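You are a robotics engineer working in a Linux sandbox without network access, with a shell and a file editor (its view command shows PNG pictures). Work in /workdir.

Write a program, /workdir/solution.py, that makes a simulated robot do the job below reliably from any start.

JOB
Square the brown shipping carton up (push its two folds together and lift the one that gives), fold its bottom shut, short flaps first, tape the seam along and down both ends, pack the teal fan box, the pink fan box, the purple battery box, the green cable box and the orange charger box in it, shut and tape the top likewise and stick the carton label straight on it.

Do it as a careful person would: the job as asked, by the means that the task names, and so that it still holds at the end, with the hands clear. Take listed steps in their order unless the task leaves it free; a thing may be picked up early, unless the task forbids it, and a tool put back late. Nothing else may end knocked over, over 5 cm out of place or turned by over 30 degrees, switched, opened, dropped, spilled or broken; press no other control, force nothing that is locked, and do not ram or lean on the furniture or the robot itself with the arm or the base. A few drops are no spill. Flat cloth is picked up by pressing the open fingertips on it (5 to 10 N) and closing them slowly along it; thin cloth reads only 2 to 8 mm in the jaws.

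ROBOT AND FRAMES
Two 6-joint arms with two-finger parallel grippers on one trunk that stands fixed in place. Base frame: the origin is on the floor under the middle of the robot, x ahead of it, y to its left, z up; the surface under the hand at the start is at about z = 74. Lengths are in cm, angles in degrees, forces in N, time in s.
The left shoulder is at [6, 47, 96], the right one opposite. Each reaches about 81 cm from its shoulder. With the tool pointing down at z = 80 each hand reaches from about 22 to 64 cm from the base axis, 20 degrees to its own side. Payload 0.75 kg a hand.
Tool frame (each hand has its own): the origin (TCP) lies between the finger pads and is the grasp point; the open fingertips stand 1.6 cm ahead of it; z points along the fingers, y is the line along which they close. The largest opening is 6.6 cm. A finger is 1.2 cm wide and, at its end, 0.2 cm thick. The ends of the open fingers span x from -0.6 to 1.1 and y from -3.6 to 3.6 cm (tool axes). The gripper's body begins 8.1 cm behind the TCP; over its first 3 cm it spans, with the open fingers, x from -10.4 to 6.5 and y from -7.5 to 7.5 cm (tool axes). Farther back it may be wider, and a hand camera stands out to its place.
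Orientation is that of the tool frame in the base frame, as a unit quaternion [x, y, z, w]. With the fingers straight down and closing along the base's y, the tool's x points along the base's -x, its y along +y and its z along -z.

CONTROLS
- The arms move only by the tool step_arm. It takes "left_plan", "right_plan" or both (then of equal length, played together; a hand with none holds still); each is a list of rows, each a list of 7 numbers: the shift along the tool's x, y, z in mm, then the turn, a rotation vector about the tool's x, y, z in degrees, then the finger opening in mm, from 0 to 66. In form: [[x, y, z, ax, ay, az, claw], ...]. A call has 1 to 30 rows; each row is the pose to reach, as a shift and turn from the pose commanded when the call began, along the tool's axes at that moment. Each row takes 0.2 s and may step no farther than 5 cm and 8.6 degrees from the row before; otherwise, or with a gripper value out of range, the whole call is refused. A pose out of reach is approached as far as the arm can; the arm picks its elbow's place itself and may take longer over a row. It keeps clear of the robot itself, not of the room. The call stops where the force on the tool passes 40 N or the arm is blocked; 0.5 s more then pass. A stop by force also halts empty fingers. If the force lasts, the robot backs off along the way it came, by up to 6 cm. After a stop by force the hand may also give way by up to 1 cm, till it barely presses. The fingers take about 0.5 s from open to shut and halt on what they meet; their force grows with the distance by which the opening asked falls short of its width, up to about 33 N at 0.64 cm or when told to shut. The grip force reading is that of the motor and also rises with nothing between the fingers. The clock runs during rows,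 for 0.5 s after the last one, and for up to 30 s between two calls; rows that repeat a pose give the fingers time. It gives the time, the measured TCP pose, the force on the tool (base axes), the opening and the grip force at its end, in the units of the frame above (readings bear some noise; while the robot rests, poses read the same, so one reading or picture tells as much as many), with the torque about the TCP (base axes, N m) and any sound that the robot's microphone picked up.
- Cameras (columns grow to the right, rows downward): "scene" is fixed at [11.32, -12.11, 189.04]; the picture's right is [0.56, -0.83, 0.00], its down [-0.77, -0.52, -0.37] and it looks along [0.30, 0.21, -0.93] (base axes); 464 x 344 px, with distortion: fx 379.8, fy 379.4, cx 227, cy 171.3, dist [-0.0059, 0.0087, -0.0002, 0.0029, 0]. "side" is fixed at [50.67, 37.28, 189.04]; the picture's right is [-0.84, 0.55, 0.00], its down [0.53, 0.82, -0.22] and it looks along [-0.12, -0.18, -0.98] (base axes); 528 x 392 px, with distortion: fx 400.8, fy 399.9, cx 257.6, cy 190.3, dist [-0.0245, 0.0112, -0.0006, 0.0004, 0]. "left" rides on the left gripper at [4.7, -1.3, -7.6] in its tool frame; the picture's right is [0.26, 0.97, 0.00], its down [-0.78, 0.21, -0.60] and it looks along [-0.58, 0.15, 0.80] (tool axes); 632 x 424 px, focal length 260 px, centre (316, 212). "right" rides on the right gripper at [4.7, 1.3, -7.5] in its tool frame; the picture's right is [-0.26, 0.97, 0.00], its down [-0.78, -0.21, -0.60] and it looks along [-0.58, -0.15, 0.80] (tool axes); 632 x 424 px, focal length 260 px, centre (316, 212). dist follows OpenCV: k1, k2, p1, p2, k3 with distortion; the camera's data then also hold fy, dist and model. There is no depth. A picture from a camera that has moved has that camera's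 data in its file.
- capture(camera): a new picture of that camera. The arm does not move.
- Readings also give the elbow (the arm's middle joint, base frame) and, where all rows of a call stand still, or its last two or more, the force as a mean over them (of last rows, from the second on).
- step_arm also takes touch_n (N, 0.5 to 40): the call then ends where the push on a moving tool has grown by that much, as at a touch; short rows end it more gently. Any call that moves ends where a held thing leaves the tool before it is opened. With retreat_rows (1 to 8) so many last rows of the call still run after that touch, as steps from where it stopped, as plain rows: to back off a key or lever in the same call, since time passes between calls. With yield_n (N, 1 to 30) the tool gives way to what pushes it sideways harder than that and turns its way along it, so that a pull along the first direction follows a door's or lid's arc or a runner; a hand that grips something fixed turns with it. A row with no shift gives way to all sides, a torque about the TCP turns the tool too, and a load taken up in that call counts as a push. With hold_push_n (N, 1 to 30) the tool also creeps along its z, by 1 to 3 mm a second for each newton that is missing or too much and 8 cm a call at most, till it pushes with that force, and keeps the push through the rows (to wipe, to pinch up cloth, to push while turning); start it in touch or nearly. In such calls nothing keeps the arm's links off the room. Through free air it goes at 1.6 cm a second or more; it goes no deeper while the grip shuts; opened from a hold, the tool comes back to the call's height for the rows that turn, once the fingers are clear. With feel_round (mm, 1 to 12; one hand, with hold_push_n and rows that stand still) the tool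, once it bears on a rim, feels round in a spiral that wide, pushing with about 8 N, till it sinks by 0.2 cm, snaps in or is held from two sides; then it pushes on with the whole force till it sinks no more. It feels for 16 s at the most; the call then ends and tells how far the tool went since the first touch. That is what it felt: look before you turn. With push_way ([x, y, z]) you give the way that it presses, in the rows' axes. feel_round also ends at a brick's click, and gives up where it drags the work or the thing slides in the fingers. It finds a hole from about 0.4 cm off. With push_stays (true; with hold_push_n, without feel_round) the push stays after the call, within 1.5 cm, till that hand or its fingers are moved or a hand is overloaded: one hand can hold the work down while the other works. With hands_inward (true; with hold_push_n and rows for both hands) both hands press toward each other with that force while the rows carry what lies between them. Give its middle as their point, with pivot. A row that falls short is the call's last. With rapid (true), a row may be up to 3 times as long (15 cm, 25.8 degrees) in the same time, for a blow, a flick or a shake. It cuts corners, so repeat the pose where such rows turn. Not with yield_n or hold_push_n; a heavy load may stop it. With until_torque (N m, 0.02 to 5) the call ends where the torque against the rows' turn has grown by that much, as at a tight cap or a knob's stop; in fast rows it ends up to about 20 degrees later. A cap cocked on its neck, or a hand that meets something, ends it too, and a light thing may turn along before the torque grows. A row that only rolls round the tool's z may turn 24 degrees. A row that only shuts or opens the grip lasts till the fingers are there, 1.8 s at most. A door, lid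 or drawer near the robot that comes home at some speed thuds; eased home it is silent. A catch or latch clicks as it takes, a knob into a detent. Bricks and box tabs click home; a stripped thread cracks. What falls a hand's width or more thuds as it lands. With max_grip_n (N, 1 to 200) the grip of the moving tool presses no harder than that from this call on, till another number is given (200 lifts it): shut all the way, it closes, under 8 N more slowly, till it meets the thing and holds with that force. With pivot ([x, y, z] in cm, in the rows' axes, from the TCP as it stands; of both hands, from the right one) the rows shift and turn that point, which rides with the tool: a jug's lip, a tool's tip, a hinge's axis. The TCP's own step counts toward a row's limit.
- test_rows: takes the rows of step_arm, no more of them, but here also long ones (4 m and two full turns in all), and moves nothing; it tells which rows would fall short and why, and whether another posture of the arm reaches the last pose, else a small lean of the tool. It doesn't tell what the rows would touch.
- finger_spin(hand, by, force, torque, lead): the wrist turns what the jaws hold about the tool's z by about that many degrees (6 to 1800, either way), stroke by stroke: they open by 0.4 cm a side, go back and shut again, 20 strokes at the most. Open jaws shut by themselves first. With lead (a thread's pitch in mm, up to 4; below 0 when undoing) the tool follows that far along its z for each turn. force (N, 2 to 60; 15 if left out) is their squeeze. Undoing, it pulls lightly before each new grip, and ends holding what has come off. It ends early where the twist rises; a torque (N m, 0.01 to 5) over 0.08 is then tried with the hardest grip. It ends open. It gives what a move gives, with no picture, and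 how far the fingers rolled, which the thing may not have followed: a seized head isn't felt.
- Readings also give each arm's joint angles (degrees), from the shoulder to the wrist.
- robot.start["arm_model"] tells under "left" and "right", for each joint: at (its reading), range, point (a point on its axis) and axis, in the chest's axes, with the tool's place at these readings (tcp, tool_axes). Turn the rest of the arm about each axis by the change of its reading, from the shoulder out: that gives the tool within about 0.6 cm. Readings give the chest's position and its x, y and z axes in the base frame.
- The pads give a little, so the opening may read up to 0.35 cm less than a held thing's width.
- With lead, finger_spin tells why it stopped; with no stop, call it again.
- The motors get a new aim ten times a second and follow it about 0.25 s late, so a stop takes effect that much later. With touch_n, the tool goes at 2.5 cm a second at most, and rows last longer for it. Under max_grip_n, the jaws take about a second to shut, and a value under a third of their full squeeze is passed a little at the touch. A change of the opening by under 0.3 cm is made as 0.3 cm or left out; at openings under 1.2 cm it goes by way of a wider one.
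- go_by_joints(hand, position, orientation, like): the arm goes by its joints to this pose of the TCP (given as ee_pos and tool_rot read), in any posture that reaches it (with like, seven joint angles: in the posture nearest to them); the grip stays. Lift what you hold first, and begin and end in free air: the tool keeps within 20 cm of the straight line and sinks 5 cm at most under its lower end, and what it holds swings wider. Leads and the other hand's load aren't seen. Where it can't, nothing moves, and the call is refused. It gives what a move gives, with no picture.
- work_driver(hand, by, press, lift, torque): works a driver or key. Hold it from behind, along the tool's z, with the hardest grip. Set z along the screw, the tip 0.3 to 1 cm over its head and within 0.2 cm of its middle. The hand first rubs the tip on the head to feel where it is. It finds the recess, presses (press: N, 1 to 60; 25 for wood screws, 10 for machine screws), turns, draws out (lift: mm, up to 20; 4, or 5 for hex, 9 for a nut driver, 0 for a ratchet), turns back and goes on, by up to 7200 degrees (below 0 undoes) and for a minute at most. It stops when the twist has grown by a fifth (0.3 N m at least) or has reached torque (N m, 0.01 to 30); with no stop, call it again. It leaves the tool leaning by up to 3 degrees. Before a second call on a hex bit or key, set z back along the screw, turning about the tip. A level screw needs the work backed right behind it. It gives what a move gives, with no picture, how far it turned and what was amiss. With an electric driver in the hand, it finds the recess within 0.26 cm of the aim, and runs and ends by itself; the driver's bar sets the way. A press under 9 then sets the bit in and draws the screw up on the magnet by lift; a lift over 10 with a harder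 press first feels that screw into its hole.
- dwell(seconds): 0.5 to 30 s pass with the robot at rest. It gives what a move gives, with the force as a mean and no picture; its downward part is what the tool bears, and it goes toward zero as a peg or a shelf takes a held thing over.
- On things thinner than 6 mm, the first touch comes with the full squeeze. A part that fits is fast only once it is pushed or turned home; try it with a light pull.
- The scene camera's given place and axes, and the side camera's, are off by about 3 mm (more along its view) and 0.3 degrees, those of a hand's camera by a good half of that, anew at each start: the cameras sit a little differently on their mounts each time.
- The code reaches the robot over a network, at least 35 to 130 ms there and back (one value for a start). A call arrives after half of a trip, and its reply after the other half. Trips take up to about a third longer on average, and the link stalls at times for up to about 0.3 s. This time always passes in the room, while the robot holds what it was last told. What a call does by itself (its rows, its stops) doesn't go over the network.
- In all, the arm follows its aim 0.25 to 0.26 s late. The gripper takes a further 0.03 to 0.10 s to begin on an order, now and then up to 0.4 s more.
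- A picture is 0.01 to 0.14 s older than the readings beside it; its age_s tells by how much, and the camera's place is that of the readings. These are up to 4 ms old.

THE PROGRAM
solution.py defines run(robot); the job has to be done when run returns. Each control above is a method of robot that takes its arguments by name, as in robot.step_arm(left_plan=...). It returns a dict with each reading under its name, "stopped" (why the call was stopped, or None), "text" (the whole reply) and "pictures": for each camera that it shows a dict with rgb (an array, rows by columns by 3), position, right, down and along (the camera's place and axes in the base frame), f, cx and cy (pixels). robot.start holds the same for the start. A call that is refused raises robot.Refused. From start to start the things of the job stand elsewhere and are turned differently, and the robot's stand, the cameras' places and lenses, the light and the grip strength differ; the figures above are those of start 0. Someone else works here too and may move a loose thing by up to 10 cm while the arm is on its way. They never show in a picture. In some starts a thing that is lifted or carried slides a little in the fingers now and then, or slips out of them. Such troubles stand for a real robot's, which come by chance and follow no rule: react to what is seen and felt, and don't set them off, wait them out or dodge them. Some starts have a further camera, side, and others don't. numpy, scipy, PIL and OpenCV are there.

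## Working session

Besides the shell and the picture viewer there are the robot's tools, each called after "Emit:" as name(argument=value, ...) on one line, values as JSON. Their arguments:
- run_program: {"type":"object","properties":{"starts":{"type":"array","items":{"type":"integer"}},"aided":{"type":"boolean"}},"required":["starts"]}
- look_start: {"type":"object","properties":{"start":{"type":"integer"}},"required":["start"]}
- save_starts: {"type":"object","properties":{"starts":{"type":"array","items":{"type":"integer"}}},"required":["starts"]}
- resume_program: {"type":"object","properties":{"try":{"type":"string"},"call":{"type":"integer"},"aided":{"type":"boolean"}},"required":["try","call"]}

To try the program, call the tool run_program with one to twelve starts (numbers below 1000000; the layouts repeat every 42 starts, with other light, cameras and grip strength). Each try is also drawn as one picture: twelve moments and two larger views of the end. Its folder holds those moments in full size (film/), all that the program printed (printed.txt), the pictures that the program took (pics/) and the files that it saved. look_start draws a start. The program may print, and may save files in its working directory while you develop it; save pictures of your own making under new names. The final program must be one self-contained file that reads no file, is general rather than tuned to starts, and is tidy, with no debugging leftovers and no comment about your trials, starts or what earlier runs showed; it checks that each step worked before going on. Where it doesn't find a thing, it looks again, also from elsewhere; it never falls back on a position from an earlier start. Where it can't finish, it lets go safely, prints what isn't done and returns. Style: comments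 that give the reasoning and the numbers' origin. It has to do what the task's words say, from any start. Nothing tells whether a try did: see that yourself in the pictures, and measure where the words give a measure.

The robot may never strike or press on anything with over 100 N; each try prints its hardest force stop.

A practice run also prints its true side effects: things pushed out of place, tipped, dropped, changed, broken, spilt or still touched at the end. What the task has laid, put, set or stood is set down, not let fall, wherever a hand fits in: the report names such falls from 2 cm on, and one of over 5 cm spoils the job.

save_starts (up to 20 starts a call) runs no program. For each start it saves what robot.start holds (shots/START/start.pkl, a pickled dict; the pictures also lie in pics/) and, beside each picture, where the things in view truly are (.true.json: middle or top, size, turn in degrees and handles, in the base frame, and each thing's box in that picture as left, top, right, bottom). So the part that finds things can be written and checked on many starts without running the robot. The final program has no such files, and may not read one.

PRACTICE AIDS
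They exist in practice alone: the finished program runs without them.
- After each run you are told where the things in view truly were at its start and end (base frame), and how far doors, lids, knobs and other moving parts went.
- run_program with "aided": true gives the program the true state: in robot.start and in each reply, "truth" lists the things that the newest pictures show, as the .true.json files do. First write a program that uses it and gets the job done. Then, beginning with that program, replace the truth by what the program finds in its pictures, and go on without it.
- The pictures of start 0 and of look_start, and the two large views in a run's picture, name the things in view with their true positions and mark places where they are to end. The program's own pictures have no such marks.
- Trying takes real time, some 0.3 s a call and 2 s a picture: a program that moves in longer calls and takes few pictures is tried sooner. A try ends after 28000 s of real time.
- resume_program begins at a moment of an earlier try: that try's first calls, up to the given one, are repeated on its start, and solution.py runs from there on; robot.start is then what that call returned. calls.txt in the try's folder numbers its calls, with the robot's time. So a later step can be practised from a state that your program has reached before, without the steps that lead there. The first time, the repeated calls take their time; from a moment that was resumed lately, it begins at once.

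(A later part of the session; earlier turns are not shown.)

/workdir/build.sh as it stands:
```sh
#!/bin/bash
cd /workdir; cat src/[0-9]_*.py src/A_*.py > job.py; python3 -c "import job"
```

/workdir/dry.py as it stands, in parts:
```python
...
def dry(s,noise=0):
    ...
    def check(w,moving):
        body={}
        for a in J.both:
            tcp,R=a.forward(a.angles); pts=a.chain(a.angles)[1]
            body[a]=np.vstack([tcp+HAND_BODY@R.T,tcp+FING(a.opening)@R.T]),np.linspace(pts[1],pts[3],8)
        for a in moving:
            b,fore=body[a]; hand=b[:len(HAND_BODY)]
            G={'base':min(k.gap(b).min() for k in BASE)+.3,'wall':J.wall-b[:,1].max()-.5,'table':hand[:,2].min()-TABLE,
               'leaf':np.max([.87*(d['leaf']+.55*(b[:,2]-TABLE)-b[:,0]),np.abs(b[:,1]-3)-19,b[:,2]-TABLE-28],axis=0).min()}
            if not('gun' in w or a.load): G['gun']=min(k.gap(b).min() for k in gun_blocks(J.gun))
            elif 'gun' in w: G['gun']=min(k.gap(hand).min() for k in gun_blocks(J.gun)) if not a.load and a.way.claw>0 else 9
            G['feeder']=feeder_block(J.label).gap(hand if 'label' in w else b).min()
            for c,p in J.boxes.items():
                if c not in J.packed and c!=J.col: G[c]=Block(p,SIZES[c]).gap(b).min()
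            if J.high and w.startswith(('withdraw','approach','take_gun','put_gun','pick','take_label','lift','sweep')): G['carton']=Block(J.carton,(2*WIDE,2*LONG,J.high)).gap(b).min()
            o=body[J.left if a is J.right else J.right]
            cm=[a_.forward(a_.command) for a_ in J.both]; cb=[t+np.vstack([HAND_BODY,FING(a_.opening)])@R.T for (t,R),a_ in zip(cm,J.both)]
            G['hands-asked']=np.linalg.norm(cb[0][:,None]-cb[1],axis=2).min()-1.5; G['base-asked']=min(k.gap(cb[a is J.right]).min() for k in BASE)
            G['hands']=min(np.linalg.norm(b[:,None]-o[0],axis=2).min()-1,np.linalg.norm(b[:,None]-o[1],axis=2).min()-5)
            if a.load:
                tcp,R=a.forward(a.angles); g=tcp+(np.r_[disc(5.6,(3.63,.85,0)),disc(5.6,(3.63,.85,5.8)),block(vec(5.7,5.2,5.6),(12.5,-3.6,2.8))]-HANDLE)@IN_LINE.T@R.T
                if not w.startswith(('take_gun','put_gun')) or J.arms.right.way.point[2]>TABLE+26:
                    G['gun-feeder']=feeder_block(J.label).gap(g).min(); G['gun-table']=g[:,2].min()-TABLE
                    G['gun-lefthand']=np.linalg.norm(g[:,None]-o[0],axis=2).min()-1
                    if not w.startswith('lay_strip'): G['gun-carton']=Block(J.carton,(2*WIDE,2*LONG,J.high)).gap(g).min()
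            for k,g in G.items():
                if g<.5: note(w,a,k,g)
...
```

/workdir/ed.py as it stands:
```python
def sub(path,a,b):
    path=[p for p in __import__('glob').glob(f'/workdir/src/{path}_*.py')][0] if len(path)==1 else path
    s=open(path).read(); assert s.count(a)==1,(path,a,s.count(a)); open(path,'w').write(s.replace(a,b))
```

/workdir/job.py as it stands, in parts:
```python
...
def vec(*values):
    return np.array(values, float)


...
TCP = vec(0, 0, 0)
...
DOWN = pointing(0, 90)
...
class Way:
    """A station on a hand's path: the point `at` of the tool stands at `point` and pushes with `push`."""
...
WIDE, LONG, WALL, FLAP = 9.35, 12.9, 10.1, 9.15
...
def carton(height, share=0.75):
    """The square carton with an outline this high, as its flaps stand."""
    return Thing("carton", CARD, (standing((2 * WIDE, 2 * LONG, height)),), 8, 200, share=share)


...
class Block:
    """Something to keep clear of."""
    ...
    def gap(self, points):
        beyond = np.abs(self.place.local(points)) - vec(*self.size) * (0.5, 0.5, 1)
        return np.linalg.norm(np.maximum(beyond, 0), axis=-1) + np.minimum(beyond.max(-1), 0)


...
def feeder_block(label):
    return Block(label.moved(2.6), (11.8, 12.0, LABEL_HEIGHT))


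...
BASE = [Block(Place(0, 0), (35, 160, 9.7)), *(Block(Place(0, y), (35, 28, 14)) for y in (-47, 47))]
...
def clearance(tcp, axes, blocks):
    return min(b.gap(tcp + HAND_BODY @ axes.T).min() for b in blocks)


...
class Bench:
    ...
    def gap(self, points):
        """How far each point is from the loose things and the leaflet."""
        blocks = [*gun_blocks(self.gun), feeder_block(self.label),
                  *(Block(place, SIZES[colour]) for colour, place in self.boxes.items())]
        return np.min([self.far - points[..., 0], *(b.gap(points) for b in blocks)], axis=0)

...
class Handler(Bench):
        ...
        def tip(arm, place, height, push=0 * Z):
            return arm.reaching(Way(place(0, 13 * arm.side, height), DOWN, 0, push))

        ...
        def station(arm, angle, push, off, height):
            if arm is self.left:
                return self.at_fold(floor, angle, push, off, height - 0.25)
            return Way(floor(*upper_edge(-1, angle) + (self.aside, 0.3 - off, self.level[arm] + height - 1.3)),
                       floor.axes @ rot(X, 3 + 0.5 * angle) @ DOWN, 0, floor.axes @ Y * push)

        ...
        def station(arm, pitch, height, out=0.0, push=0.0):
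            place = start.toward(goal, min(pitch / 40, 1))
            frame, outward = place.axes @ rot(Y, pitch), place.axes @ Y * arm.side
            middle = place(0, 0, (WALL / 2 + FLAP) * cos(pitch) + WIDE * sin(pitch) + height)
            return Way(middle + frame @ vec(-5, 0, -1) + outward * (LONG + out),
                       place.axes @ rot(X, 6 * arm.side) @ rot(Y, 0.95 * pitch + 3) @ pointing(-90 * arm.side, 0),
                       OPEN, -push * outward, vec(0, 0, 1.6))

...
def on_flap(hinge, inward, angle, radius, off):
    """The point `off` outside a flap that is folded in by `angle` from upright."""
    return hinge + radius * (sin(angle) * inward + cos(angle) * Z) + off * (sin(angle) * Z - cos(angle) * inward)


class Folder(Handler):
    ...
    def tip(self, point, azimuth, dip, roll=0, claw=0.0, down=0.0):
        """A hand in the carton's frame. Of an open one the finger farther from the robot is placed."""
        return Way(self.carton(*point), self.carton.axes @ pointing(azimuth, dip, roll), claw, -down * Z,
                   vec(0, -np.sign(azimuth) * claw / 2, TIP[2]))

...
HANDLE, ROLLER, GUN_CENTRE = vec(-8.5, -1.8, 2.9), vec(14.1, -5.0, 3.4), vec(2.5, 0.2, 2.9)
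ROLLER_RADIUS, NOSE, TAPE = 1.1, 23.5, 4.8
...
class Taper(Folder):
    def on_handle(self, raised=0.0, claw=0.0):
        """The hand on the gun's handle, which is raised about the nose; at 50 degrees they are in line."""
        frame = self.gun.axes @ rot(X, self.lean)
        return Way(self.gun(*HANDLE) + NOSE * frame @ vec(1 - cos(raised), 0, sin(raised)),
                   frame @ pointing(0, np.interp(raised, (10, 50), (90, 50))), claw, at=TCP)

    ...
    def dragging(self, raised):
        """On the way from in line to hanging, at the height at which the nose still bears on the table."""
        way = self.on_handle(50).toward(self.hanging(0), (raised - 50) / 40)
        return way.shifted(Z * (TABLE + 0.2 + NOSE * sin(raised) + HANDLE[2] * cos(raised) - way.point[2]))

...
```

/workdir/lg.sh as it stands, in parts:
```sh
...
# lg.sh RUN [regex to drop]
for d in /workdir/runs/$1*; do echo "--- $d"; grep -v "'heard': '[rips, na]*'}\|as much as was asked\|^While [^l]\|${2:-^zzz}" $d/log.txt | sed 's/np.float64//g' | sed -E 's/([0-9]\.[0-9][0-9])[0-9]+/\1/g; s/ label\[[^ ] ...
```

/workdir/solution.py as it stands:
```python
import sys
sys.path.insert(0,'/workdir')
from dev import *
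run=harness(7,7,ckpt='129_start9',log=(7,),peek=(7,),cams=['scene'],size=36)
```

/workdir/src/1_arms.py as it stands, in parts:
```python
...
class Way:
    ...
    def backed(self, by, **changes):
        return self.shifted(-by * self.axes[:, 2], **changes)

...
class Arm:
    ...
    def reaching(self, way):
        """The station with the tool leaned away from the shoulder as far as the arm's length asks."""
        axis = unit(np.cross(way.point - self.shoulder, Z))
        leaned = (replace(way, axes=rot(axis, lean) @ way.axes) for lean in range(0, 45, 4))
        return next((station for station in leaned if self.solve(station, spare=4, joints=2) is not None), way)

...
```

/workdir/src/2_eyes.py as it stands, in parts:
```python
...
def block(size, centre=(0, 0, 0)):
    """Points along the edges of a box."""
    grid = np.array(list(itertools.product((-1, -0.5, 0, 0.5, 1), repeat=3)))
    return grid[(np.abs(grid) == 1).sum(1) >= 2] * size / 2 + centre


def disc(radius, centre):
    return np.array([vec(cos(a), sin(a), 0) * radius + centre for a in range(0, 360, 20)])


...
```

```bash
cd /workdir; cat > /tmp/e.py <<'E'
import sys; sys.path.insert(0,'/workdir')
from ed import sub
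sub('5','0.95 * pitch + 3','0.95 * pitch + 18')
sub('7','''        return Way(self.gun(*HANDLE + (-2, -0.6 * self.lean, NOSE + height)), self.gun.axes @ DOWN, 0, at=TCP)
''','''        return Way(self.gun(*HANDLE + (*self.plumb, NOSE + height)), self.gun.axes @ DOWN, 0, at=TCP)
''')
sub('7','''IN_LINE = ''','''GUN_BODY = np.r_[disc(5.6, (3.6, 0.85, 0)), disc(5.6, (3.6, 0.85, 5.8)), block(vec(5.7, 5.2, 5.6), (12.5, -3.6, 2.8))]
IN_LINE = ''')
sub('7','''    def take_gun(self, top):''','''    def choose_lift(self, top):
        """Leans the hand away from the carton, and has the gun come to hang where it meets nothing on the way."""
        blocks = Block(self.carton, (2 * WIDE, 2 * LONG, top)), feeder_block(self.label), *BASE

        def cost(plumb):
            self.plumb = plumb
            ways = [self.dragging(raised) for raised in range(58, 91, 8)]
            body = np.vstack([way.tcp + (GUN_BODY - HANDLE) @ (way.axes @ IN_LINE).T for way in ways])
            return 20 * max(1.5 - min(b.gap(body).min() for b in blocks), 0) + np.hypot(plumb[0] + 2, plumb[1])

        for self.lean in range(0, 21, 4):
            way = self.on_handle()
            if clearance(way.tcp, way.axes, blocks[:1]) > 0.7:
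                break
        self.plumb = min(itertools.product(range(-8, 5, 2), range(-10, 5)), key=cost)

    def take_gun(self, top):''')
sub('7','''            for self.lean in range(0, 21, 4):  # away from the carton, if that is within the hand's width
                way = self.on_handle(claw=5.6)
                if clearance(way.tcp, way.axes, [Block(self.carton, (2 * WIDE, 2 * LONG, top))]) > 0.7:
                    break
            return way.backed(11)
''','''            self.choose_lift(top)
            return self.on_handle(claw=5.6).backed(11)
''')
sub('6','''            return replace(self.tip(on_flap(hinge, inward, angle, radius, -0.6), -90 * arm.side, 60),
                           push=self.carton.axes @ on_flap(0 * Z, inward, angle, 0, force))
''','''            way = self.tip(on_flap(hinge, inward, angle, radius, -0.6), -90 * arm.side, 57)
            return arm.reaching(replace(way, push=self.carton.axes @ on_flap(0 * Z, inward, angle, 0, force)))
''')
sub('6','station(arm, 12, 14)','station(arm, 15, 12.5)')
sub('6','station(arm, 10, 14)','station(arm, 10, 12.5)')
sub('6','station(arm, 90, 4.5, 6)]','station(arm, 90, 4, 8)]')
E
python3 /tmp/e.py; ./build.sh; sed -i "s/if not w.startswith(('take_gun','put_gun')) or J.arms.right.way.point\[2\]>TABLE+26:/if not w.startswith(('take_gun','put_gun')) or tcp[2]>TABLE+23:/" dry.py; time (N=1 timeout 570 python3 dry.py 0 9 14 17 27 29 30 37 41 21 2>&1 | sed 's/np.float64//g; s/array//g' > /tmp/dry.txt); cut -c1-150 /tmp/dry.txt
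```

```text
base-asked l pick:1717 1 0:0.1
carton l withdraw:844<find_carton:87 10 27:-0.5 21:-0.4 0:-0.1 9:-0.1 14:-0.1 17:-0.1 29:-0.0
carton r withdraw:844<find_carton:87 10 21:-0.5 27:-0.4 37:-0.4 30:-0.3 41:-0.3 0:-0.1 9:-0.1
gun-carton r take_gun:1479 1 30:-0.3
gun-feeder r take_gun:1479 1 30:-0.6
gun-table r take_gun:1479 10 30:-0.6 0:-0.2 9:-0.2 14:-0.2 17:-0.2 21:-0.2 27:-0.2
hands-asked l twist_to:1273 9 41:-0.1 21:0.1 9:0.2 14:0.3 17:0.3 37:0.3 0:0.4
hands-asked r twist_to:1273 9 41:-0.1 21:0.1 9:0.2 14:0.3 17:0.3 37:0.3 0:0.4
wall l approach:90<pick:1711 1 0:-0.5
wall l pick:1715 2 30:-0.7 0:-0.4
wall l pick:1717 2 30:-1.2 0:-0.1
wall l lift:1700<pack:100 2 30:-1.2 0:-0.1
real	1m15.746s
user	2m26.548s
sys	0m1.441s
```

```bash
cd /workdir; ls; wc -l src/*.py; cat go.sh; cat build.sh; cat dev.py | head -150
```

```text
__pycache__
al.sh
build.sh
crop.sh
dev.py
dry.py
ed.py
exp.py
exp1.py
go.sh
hand.py
job.py
last.sh
lg.sh
lg2.sh
lib.py
lib0.py
log.txt
moved.py
out.sh
pics
runs
shots
solution.py
src
start0
strips.py
tmp
unroll.py
  385 src/1_arms.py
  293 src/2_eyes.py
  133 src/3_things.py
  141 src/4_bench.py
  335 src/5_carton.py
  126 src/6_flaps.py
  201 src/7_tape.py
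  141 src/8_pack.py
  108 src/9_label.py
   58 src/A_run.py
 1921 total
#!/bin/bash
# go.sh "harness args"
cd /workdir; ./build.sh && printf "import sys\nsys.path.insert(0,'/workdir')\nfrom dev import *\nrun=harness($1)\n" > solution.py
#!/bin/bash
cd /workdir; cat src/[0-9]_*.py src/A_*.py > job.py; python3 -c "import job"
"""development harness: logging, checkpoints, peeks"""
import sys,pickle,glob,os,time,traceback,inspect
sys.path.insert(0,'/workdir')
import job
from job import *
from PIL import Image,ImageDraw
np.set_printoptions(precision=1,suppress=True,linewidth=200)
import builtins
def print(*a,**k):
    with open('log.txt','a') as fh: builtins.print(*a,file=fh,**k)
job.print=print
class Proxy:
    def __init__(s,robot,n=0): s._r=robot; s.n=n; s.start=robot.start; s.last=robot.start; s.truth=robot.start.get('truth',[]); s.Refused=robot.Refused; s.clock=0; s.pics=[]
    def __getattr__(s,k):
        if k.startswith('_'): raise AttributeError(k)
        fn=getattr(s._r,k)
        def call(**kw):
            r=fn(**kw); s.n+=1; s.kw=kw; s.truth=r.get('truth',s.truth); s.clock=r.get('clock',s.clock)
            if k!='capture':
                s.last=r
                odd={a[:40]:str(b)[:60] for a,b in r.items() if any(w in a for w in('reach','stopped in','heard','left the','slid'))}
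                if odd: print('   !',s.n,odd,*([[(f(r[h+'_ee_pos']),f(r[h+'_ft_force'],0)) for h in ('left','right')]] if set(odd)!={'heard'} else []))
            return r
        return call
    def __getstate__(s): return {'n':s.n}
def f(v,n=1): return ' '.join(f'{x:.{n}f}' for x in v)
def state(truth,names=()):
    out=[]
    for t in truth:
        n=t['name'].replace('brown shipping carton','').strip()
        if 'now' in t:
            if abs(t['now'])>0.5 and not ('wall' in n and abs(t['now']-90)<3) and not ('bottom' in n and abs(t['now']-90)<1): out.append(''.join(w[0] for w in n.split())+f"{t['now']:.0f}")
        elif n=='': out.append(f"C[{f(t['centre'])}]{t['yaw']:.0f}/{t['tilt']}")
        elif 'gun' in n and 'gun' in names and 'handles' in t:
            c=np.array(t['centre']); d=c-np.array(t['handles'][0]); h=rot(Z,t['yaw'])@X
            phi=-np.degrees(np.arctan2(d[2],d@h))+10.95; cs,sn=cos(phi),sin(phi)
            out.append(f"gun[{f(c)}]{t['yaw']:.0f}/{t.get('tilt')} roller[{f(c+14.1*(h*cs-Z*sn)-5*(h*sn+Z*cs))}]{phi:.0f}")
        elif any(w in n for w in names): out.append(f"{n.split()[0]}[{f(t.get('centre',t.get('top')))}]{t['yaw']:.0f}/{t.get('tilt')}")
    return ' '.join(sorted(out))
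def harness(first=0,last=99,ckpt=None,peek=(),log=(),cams=None,names=(),custom=None,pre=None,size=30,every=lambda w:True,follow=False,skip=(),retry=True):
    def run(robot):
        P=Proxy(robot)
        if ckpt:
            J=pickle.load(open(glob.glob(f'/workdir/runs/{ckpt}*/ck{first}.pkl')[0],'rb')); P.n=J.arms.robot.n
            J.arms.robot=J.eyes.robot=P
            off=max(np.linalg.norm(a.reading[0]-robot.start[a.name+'_ee_pos']) for a in J.both)
            print('resumed, hands off by',round(off,2),state(P.truth))
            for a in J.both: a.way=Way(**vars(a.way))
            J.arms.take(robot.start); J.wall=getattr(J,'wall',65)
            if off>0.4 and not any(a.way.push.any() for a in J.both): J.arms.zero(*J.both)
        else: J=Job(P)
        cur=[first]; shots=[]; move=Arms.move; grip=Arms.grip
        def note(arms,where):
            with open('all.txt','a') as fh: builtins.print(f'#{P.n} {where}',*[f"{a.name[0].upper()} p[{f(a.here(a.way.at).point)}] e[{f(a.here(a.way.at).point-a.way.point)}] P[{f(a.way.push,0)}] F[{f(a.force,0)}] o{a.opening:.2f} s[{f(a.sag)}]" for a in arms],file=fh)
            if cur[0] not in log and cur[0] not in peek or not every(where): return
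            if cur[0] in peek:
                for c in cams or J.eyes.fixed:
                    v=View(P.capture(camera=c)['pictures'][c],1)
                    if c in J.eyes.fixed and J.carton:
                        px,d=v.project((list(arms)[-1].here().point if follow else J.carton(0,0,12))[None]); r=size*v.focal[0]/d[0]; u,w=px[0]
                        im=Image.fromarray(v.rgb).crop((u-r,w-r*.8,u+r,w+r*.8)).resize((300,240),Image.BICUBIC)
                    else: im=Image.fromarray(v.rgb).resize((300,240))
                    ImageDraw.Draw(im).text((2,2),f'{P.n} {where}',fill=(255,255,0)); shots.append(im)
            print(f'#{P.n} {where}',*[f"{a.name[0].upper()} {'p['+f(a.here(a.way.at).point)+'] ' if a.load else ''}e[{f(a.here(a.way.at).point-a.way.point)}] F[{f(a.force,0)}] o{a.opening:.1f}" for a in arms],'|',state(P.truth,names))
        def caller():
            fr=inspect.stack()[2]; return f'{fr.function}:{fr.lineno}'
        def moved(self,paths,*a,**k):
            w=caller()
            try: move(self,paths,*a,**k)
            finally:
                if not w.startswith(('withdraw','settle')): note(list(paths),w)
        def gripped(self,claw,*arms,**k): w=caller(); grip(self,claw,*arms,**k); note(arms,w)
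        Arms.move=moved; Arms.grip=gripped; J.move=J.arms.move
        hand,room=Eyes.hand,Eyes.room; views=[]
        def keep(v): views.append((cur[0],P.n,{k:x for k,x in vars(v).items() if k not in('masks','sums','hsv')},P.truth))
        def hand2(self,arm): v=hand(self,arm); keep(v); return v
        def room2(self): V=room(self); [keep(v) for v in V]; return V
        Eyes.hand,Eyes.room=hand2,room2
        def failed(e):
            W=Image.new('RGB',(1264,848))
            for j,c in enumerate(robot.start['pictures']): W.paste(Image.fromarray(P.capture(camera=c)['pictures'][c]['rgb']).resize((632,424)),(j%2*632,j//2*424))
            W.save(f'fail{P.n}.png')
            print('FAILED in',cur[0],'call',P.n,repr(e)[:90],state(P.truth,names),[f'{t.name}:{t.lineno}' for t in traceback.extract_tb(e.__traceback__)[1:] if t.name not in('moved','gripped')])
        try:
            if pre: pre(J)
            if custom: custom(J,P)
            for i,(name,step) in enumerate(J.steps()):
                if i<first or i>last or custom or i in skip: continue
                cur[0]=i; t=time.process_time()
                def watched():
                    try: step()
                    except (Trouble,robot.Refused) as e: failed(e); raise
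                if not (J.attempt(name,watched) if retry else watched() or 1): print('GAVE UP'); break
                c=J.carton; print(f'== {i} {name}: call {P.n} t={P.clock:.0f} cpu={time.process_time()-t:.0f} carton {c.x:.1f} {c.y:.1f} {c.yaw:.0f} |',state(P.truth,names))
                mv=J.move; J.move=None; pickle.dump(J,open(f'ck{i+1}.pkl','wb')); J.move=mv
        except Exception as e:
            failed(e)
        finally:
            Arms.move,Arms.grip,Eyes.hand,Eyes.room=move,grip,hand,room
            pickle.dump(views,open('views.pkl','wb'))
            for k in range(0,len(shots),24):
                S=shots[k:k+24]; W=Image.new('RGB',(300*min(6,len(S)),240*-(-len(S)//6)))
                for j,im in enumerate(S): W.paste(im,(j%6*300,j//6*240))
                W.save(f'peek{k//24}.png')
    return run
def load_views(run):
    out=[]
    for step,n,d,T in pickle.load(open(glob.glob(f'/workdir/runs/{run}*/views.pkl')[0],'rb')):
        v=View.__new__(View); v.__dict__.update(d,sums={},step=step,n=n,truth=T); out.append(v)
    return out
def quick_top(J):
    J.find_carton(OPEN_CARTON,*J.both); J.dip=3; J.choose_spot(38.5,5.4); J.stand_up(5.4,90); J.find_carton(OPEN_CARTON,*J.both)
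    J.shut(10.4); J.first_strip(10.4)
```

```bash
cd /workdir; cat src/A_run.py; cat src/1_arms.py
```

```text
# ---------------------------------------------------------------------------------------------
# The job
# ---------------------------------------------------------------------------------------------

class Job(Labeller):

    def let_go(self):
        """Sets down what the hands hold and takes them back out of the way, as far as the arms allow."""
        def back_off(arm):
            way = arm.here(TCP)
            self.arms.grip(max(arm.way.claw, min(arm.opening + 0.6, OPEN)), arm)
            steeper = rot(Y, 12 * max(way.axes[0, 2], 0)) @ way.axes  # backing level, it would meet the base plate
            self.move({arm: arm.reaching(way.backed(6, axes=steeper).shifted(Z))}, step=1.5, touching=True)
            self.lift(arm)

        actions = [self.return_gun, *(lambda arm=arm: back_off(arm) for arm in self.both), lambda: self.withdraw(*self.both)]
        for action in actions:
            try:
                action()
            except (Trouble, self.arms.robot.Refused) as trouble:
                print(f"While letting go, {trouble}.")

    def attempt(self, name, step):
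        """Each step begins with a look at how things stand, so it can be begun anew."""
        for _ in range(3):
            try:
                step()
                return True
            except (Trouble, self.arms.robot.Refused) as trouble:
                print(f"While {name}, {trouble}.")
                self.let_go()
        return False

    def steps(self):
        return [("finding the things", self.survey),
                ("squaring the carton", self.square),
                ("standing it bottom up", self.stand_on_head),
                ("folding the bottom shut", lambda: self.shut(BOTTOM)),
                ("taping the bottom to one end", lambda: self.tape_right_end(BOTTOM, False)),
                ("turning the carton round", lambda: self.turn_round(BOTTOM)),
                ("taping the bottom to the other end", lambda: self.tape_right_end(BOTTOM, True)),
                ("turning it upright", self.turn_upright),
                *((f"packing the {colour} box", lambda colour=colour: self.pack(colour)) for colour in BOXES),
                ("folding the top shut", lambda: self.shut(TOP)),
                ("taping the top to one end", lambda: self.tape_right_end(TOP, False)),
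                ("turning the carton round", lambda: self.turn_round(TOP)),
                ("taping the top to the other end", lambda: self.tape_right_end(TOP, True)),
                ("sticking the label on", self.stick_label)]


def run(robot):
    job = Job(robot)
    steps = job.steps()
    while steps and job.attempt(*steps[0]):
        del steps[0]
    print("Not done: " + "; ".join(name for name, _ in steps) + "." if steps else "The carton is packed and labelled.")
"""Squares, tapes, packs, shuts and labels the shipping carton.

Lengths are in cm, angles in degrees, forces in N, all in the base frame unless said otherwise.
"""
import itertools
from dataclasses import dataclass, field, replace
from functools import cached_property

import cv2
import numpy as np
from scipy.optimize import minimize
from scipy.spatial.transform import Rotation


class Trouble(Exception):
    """A step that cannot be finished."""


# ---------------------------------------------------------------------------------------------
# Geometry
# ---------------------------------------------------------------------------------------------

X, Y, Z = np.eye(3)
TABLE = 74.0


def vec(*values):
    return np.array(values, float)


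def unit(v):
    return v / np.linalg.norm(v)


def turned(rotvec):
    """The rotation matrix of a rotation vector in degrees."""
    return cv2.Rodrigues(np.radians(np.asarray(rotvec, float)))[0]


def rot(axis, degrees):
    return turned(axis * degrees)


def rotvec(matrix):
    return Rotation.from_matrix(matrix).as_rotvec(degrees=True)


def sin(degrees):
    return np.sin(np.radians(degrees))


def cos(degrees):
    return np.cos(np.radians(degrees))


def wrap(degrees, period=360):
    return (degrees + period / 2) % period - period / 2


def heading(v):
    return np.degrees(np.arctan2(v[1], v[0]))


@dataclass(frozen=True)
class Place:
    """A level frame on the table. Called with (x, y, height) it gives that point in the base frame."""
    x: float
    y: float
    yaw: float = 0.0

    @property
    def axes(self):
        return rot(Z, self.yaw)

    def __call__(self, x=0.0, y=0.0, z=0.0):
        return vec(self.x, self.y, TABLE) + self.axes @ vec(x, y, z)

    def local(self, points):
        return (points - self()) @ self.axes

    def moved(self, x=0.0, y=0.0, yaw=0.0):
        return Place(*self(x, y)[:2], self.yaw + yaw)

    def toward(self, other, share):
        return Place(*(a + (b - a) * share for a, b in zip(vars(self).values(), vars(other).values())))

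    def distance(self, other):
        return np.hypot(self.x - other.x, self.y - other.y)


# ---------------------------------------------------------------------------------------------
# The arms
# ---------------------------------------------------------------------------------------------

# Links and joint ranges as robot.start["arm_model"] gives them. Its third joint never moves.
UPPER_ARM, UPPER_ARM_LEAN, FOREARM, HAND = 30.594, 11.31, 30.0, 20.0
JOINT_RANGE = np.array([[-175, 175], [-104, 70], [2, 178], [-175, 175], [-105, 126], [-175, 175]])
LEVEL = np.column_stack([-Z, Y, X])  # the tool pointing ahead, its small camera underneath

# The joints are springs with friction: N m per radian, from how far they give under a known push,
# and the degrees by which each stays behind its aim.
STIFFNESS = vec(77, 265, 260, 44, 96, 10)
FRICTION_LAG = vec(0.17, 0.55, 0.27, 0.12, 0.2, 0.22)

TCP = vec(0, 0, 0)
TIP = vec(0, 0, 1.7)  # the fingertips, in the tool's axes
OPEN = 6.6


def pointing(azimuth, dip, roll=0):
    """Tool axes: pointing to that azimuth and so far below level. At roll 0 the fingers close level."""
    return rot(Z, azimuth) @ rot(Y, dip) @ LEVEL @ rot(Z, roll)


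DOWN = pointing(0, 90)


@dataclass(frozen=True)
class Way:
    """A station on a hand's path: the point `at` of the tool stands at `point` and pushes with `push`."""
    point: np.ndarray
    axes: np.ndarray
    claw: float = None
    push: np.ndarray = field(default_factory=lambda: np.zeros(3))
    at: np.ndarray = field(default_factory=TIP.copy)
    cocked: bool = False  # the wrist bent upward; it starts bent downward

    @property
    def tcp(self):
        return self.point - self.axes @ self.at

    def shifted(self, by, **changes):
        return replace(self, point=self.point + by, **changes)

    def backed(self, by, **changes):
        return self.shifted(-by * self.axes[:, 2], **changes)

    def toward(self, other, share):
        """On the straight way to the other station, turning about that one's tool point."""
        start = self.tcp + self.axes @ other.at
        return replace(other, point=start + (other.point - start) * share,
                       axes=self.axes @ turned(rotvec(self.axes.T @ other.axes) * share),
                       push=self.push + (other.push - self.push) * share)


class Arm:
    """One arm. Its poses are true ones: the readings with the joints' offsets put right."""

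    def __init__(self, name):
        self.name = name
        self.side = 1 if name == "left" else -1  # the sign of y on this arm's side
        self.shoulder = vec(6, 47 * self.side, 96)
        self.offset = np.zeros(6)  # true minus read joint angles
        self.mount = np.zeros(6)   # shift and turn of the camera on the hand
        self.sag = np.zeros(6)     # where the joints come to rest in free air, less their aim
        self.sense = np.zeros(6)   # the way each joint last turned
        self.load = None           # weight and centre (tool axes) of a heavy thing in the hand

    def read(self, reply):
        self.angles = np.delete(reply[self.name + "_joint angles"], 2)
        self.reading = (vec(*reply[self.name + "_ee_pos"]),
                        Rotation.from_quat(reply[self.name + "_tool_rot"]).as_matrix())
        self.opening = reply[self.name + "_opening"]
        self.force = vec(*reply[self.name + "_ft_force"])

    def restart(self, claw):
        """Goes on from where the arm stands, as the robot does after a stop."""
        self.sent = self.reading
        self.command = self.angles.astype(float)
        self.aim = self.wanted = self.angles + self.offset
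        self.sense = np.zeros(6)
        self.way = replace(self.here(), claw=claw)

    def here(self, at=TIP):
        tcp, axes = self.forward(self.angles + self.offset)
        return Way(tcp + axes @ at, axes, at=at, cocked=self.angles[4] + self.offset[4] < 0)

    def chain(self, q):
        """Each joint's axis and a point on it, and the tool's axes."""
        m = -self.side
        base = rot(Z, m * q[0])
        elbow = self.shoulder + base @ rot(Y, q[1] + UPPER_ARM_LEAN) @ Z * UPPER_ARM
        fore = base @ rot(Y, q[1] + q[2] - 90)
        wrist = elbow + fore @ X * FOREARM
        rolled = fore @ rot(X, m * q[3])
        tool = rolled @ rot(Y, q[4]) @ rot(X, m * q[5]) @ LEVEL
        axes = np.array([m * Z, base @ Y, base @ Y, m * fore @ X, rolled @ Y, m * tool @ Z])
        return axes, np.array([self.shoulder, self.shoulder, elbow, wrist, wrist, wrist]), tool

    def forward(self, q):
        _, points, tool = self.chain(q)
        return points[-1] + tool @ Z * HAND, tool

    def solve(self, way, spare=1.0, joints=6):
        """The station's joint angles; None if one of the first `joints` has under 4 degrees times `spare` left."""
        m = -self.side
        wrist = way.tcp - way.axes @ Z * HAND - self.shoulder
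        out, span = np.hypot(*wrist[:2]), np.linalg.norm(wrist)
        if not 8 < span < UPPER_ARM + FOREARM - 0.2 * spare:
            return None
        rise = np.degrees(np.arctan2(wrist[2], out)
                          + np.arccos((UPPER_ARM ** 2 + span ** 2 - FOREARM ** 2) / (2 * UPPER_ARM * span)))
        slope = np.degrees(np.arctan2(wrist[2] - UPPER_ARM * sin(rise), out - UPPER_ARM * cos(rise)))
        w = (rot(Z, heading(wrist)) @ rot(Y, -slope)).T @ way.axes @ LEVEL.T
        shoulder = 90 - rise - UPPER_ARM_LEAN
        q = vec(m * heading(wrist), shoulder, 90 - shoulder - slope, m * heading((-w[2, 0], w[1, 0])),
                np.degrees(np.arccos(np.clip(w[0, 0], -1, 1))), m * heading((w[0, 2], w[0, 1])))
        if way.cocked:
            q[3:] = wrap(q[3] + 180), -q[4], wrap(q[5] + 180)
        inside = (q > JOINT_RANGE[:, 0] + 4 * spare) & (q < JOINT_RANGE[:, 1] - 4 * spare)
        return q if inside[:joints].all() else None

    def joints(self, way):
        q = self.solve(way)
        if q is None:
            raise Trouble(f"the {self.name} hand does not reach {np.round(way.point)}")
        return q

    def reaching(self, way):
        """The station with the tool leaned away from the shoulder as far as the arm's length asks."""
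        axis = unit(np.cross(way.point - self.shoulder, Z))
        leaned = (replace(way, axes=rot(axis, lean) @ way.axes) for lean in range(0, 45, 4))
        return next((station for station in leaned if self.solve(station, spare=4, joints=2) is not None), way)

    def give(self, q, way):
        """The degrees by which the joints must be aimed beyond q for the push and the load."""
        axes, points, tool = self.chain(q)
        tcp = points[-1] + tool @ Z * HAND
        forces = [(way.push, way.at)] + ([(self.load[0] * Z, self.load[1])] if self.load else [])
        torque = sum((np.cross(tcp + tool @ at - points, f) * axes).sum(1) / 100 for f, at in forces)
        return np.degrees(torque / STIFFNESS)

    def asked(self, way):
        """About the angles that are asked for at this station; by these the robot keeps clear of itself."""
        return self.joints(way) - self.offset - self.sag

    def command_for(self, q, way):
        """The joint angles to ask for, so that the joints truly get to q."""
        wanted = q + self.give(q, way) - self.sag
        change = wanted - self.wanted
        self.sense = np.where(np.abs(change) > 0.02, np.sign(change), self.sense)
        self.aim, self.way, self.wanted = q, way, wanted
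        return wanted + FRICTION_LAG * self.sense - self.offset


class Arms:
    """Moves both arms along stations, in rows that step_arm takes."""

    ROW_SHIFT, ROW_TURN, ROWS = 4.8, 8.3, 30  # a little under the limits of step_arm

    def __init__(self, robot):
        self.robot = robot
        self.left, self.right = self.both = Arm("left"), Arm("right")
        self.heard, self.calls = [], 0
        self.take(robot.start)
        for arm in self.both:
            arm.restart(min(arm.opening, OPEN))

    def take(self, reply):
        self.calls += 1
        # A row that falls short shifts all later ones, so it counts as a stop.
        self.stopped = reply["stopped"] or next((key for key in reply if "out of reach" in key), None)
        self.heard += [str(value) for key, value in reply.items() if "heard" in key]
        for arm in self.both:
            arm.read(reply)
            if reply["stopped"]:  # it sets the commanded poses of both hands to the measured ones
                arm.sent, arm.command = arm.reading, arm.angles

    def go_by_joints(self, arm, pose, angles):
        self.take(self.robot.go_by_joints(
            hand=arm.name, position=pose[0].tolist(), orientation=Rotation.from_matrix(pose[1]).as_quat().tolist(),
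            like=np.insert(angles, 2, 0).tolist()))
        arm.restart(arm.way.claw)
        if not self.stopped:
            arm.sent, arm.command = pose, angles

    def zero(self, *arms):
        """Rows count from a commanded pose that no reading shows; go_by_joints sets it outright."""
        for arm in arms:
            self.go_by_joints(arm, arm.reading, arm.angles)

    def move(self, paths, step=3.0, turn=7.0, hold=0, swing=False, touching=False, **options):
        """Takes each arm of `paths` through its stations, at `step` cm and `turn` degrees a row.

        With `swing` the joints turn evenly instead of the tool going straight. Unless a hand pushes
        or is `touching`, what it falls short at the end is made good in the moves that follow.
        """
        paths = {arm: path if isinstance(path, list) else [path] for arm, path in paths.items()}
        commands = {arm: [] for arm in paths}
        for arm, path in paths.items():
            if path[0].cocked != arm.way.cocked:  # rows do not take the wrist through its straight position
                angles = arm.asked(path[0])
                self.go_by_joints(arm, arm.forward(angles), angles)
        for leg in range(max(map(len, paths.values()))):
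            ends, count = {}, 1
            for arm, path in paths.items():
                end = path[min(leg, len(path) - 1)]
                end = replace(end, claw=arm.way.claw) if end.claw is None else end
                ends[arm] = arm.way, arm.aim, end, arm.joints(end)
                count = max(count, np.linalg.norm(end.point - arm.way.toward(end, 0).point) / step,
                            np.linalg.norm(rotvec(arm.way.axes.T @ end.axes)) / turn,
                            np.linalg.norm(end.push - arm.way.push) / 4,
                            np.abs(ends[arm][3] - arm.aim).max() / 14)
            count = int(np.ceil(count - 1e-6))
            for arm, (start, q_start, end, q_end) in ends.items():
                for share in np.arange(1, count + 1) / count:
                    way = start.toward(end, share)
                    q = q_start + (q_end - q_start) * share if swing else arm.joints(way)
                    commands[arm].append((arm.command_for(q, way), way.claw))
        self.play({arm: rows + rows[-1:] * hold for arm, rows in commands.items()}, **options)
        for arm in paths:
            if not (self.stopped or touching or arm.way.push.any()):
                arm.sag += 0.8 * np.clip(arm.angles + arm.offset - arm.aim, -1.5, 1.5)
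        if self.stopped and "as much as was asked" not in self.stopped:
            why = self.stopped
            if "out of reach" in why:
                self.zero(*paths)
            raise Trouble(f"the arm was stopped: {why}")

    def touch(self, arm, way, force, step):
        """Goes toward the station until the hand meets something, and tells how far above it that is.

        The joints' friction alone may stop it, so only a second stop at the same height counts.
        """
        height = np.inf
        for _ in range(5):
            self.move({arm: way}, step=step, touching=True, touch_n=force)
            before, height = height, (arm.here(way.at).point - way.point)[2]
            if not self.stopped or before - height < 0.15:
                break
        self.push_again()
        return height

    def push_again(self):
        """A stop of one hand takes the other's push off as well."""
        for arm in self.both:
            if arm.way.push.any():
                self.move({arm: arm.way})

    def play(self, commands, **options):
        """Sends rows of joint angles and openings, split where a row would be too long."""
        rows = {arm: [] for arm in commands}
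        for row in zip(*commands.values()):
            for count in itertools.count(1):
                parts = {arm: [arm.forward(arm.command + (q - arm.command) * k / count)
                               for k in range(1, count + 1)] for arm, (q, _) in zip(commands, row)}
                if count > 30 or all(self.short([(rows[arm] or [arm.sent])[-1]] + poses)
                                     for arm, poses in parts.items()):
                    break
            for arm, (q, claw) in zip(commands, row):
                rows[arm] += [(*pose, claw) for pose in parts[arm]]
                arm.command = q
        for first in range(0, len(rows[arm]), self.ROWS):
            plans = {}
            for arm in commands:
                origin, axes = arm.sent
                chunk = rows[arm][first:first + self.ROWS]
                plans[arm.name + "_plan"] = [
                    np.r_[(p - origin) @ axes * 10, rotvec(axes.T @ r), claw * 10].tolist() for p, r, claw in chunk]
                arm.sent = chunk[-1][:2]
            self.take(self.robot.step_arm(**plans, **options))
            if self.stopped:
                for arm in commands:
                    arm.restart(arm.way.claw)
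                return

    def short(self, poses):
        return all(np.linalg.norm(b[0] - a[0]) < self.ROW_SHIFT
                   and np.linalg.norm(rotvec(a[1].T @ b[1])) < self.ROW_TURN for a, b in zip(poses, poses[1:]))

    def settle(self, *arms, within=0.25):
        """Repeats the last station until the hands truly stand there."""
        for _ in range(3):
            if all(np.linalg.norm(arm.here(arm.way.at).point - arm.way.point) < within for arm in arms):
                return
            self.move({arm: arm.way for arm in arms})

    def wait(self, seconds):
        self.take(self.robot.dwell(seconds=seconds))

    def grip(self, claw, *arms, **options):
        """Opens or shuts the fingers; such a row lasts until they are there."""
        for arm in arms:
            arm.way = replace(arm.way, claw=claw)
        self.take(self.robot.step_arm(**{arm.name + "_plan": [[0] * 6 + [claw * 10]] for arm in arms}, **options))
```

```bash
cd /workdir; ./go.sh "0,17,names=('label',)"; cat solution.py
```

```text
import sys
sys.path.insert(0,'/workdir')
from dev import *
run=harness(0,17,names=('label',))
```

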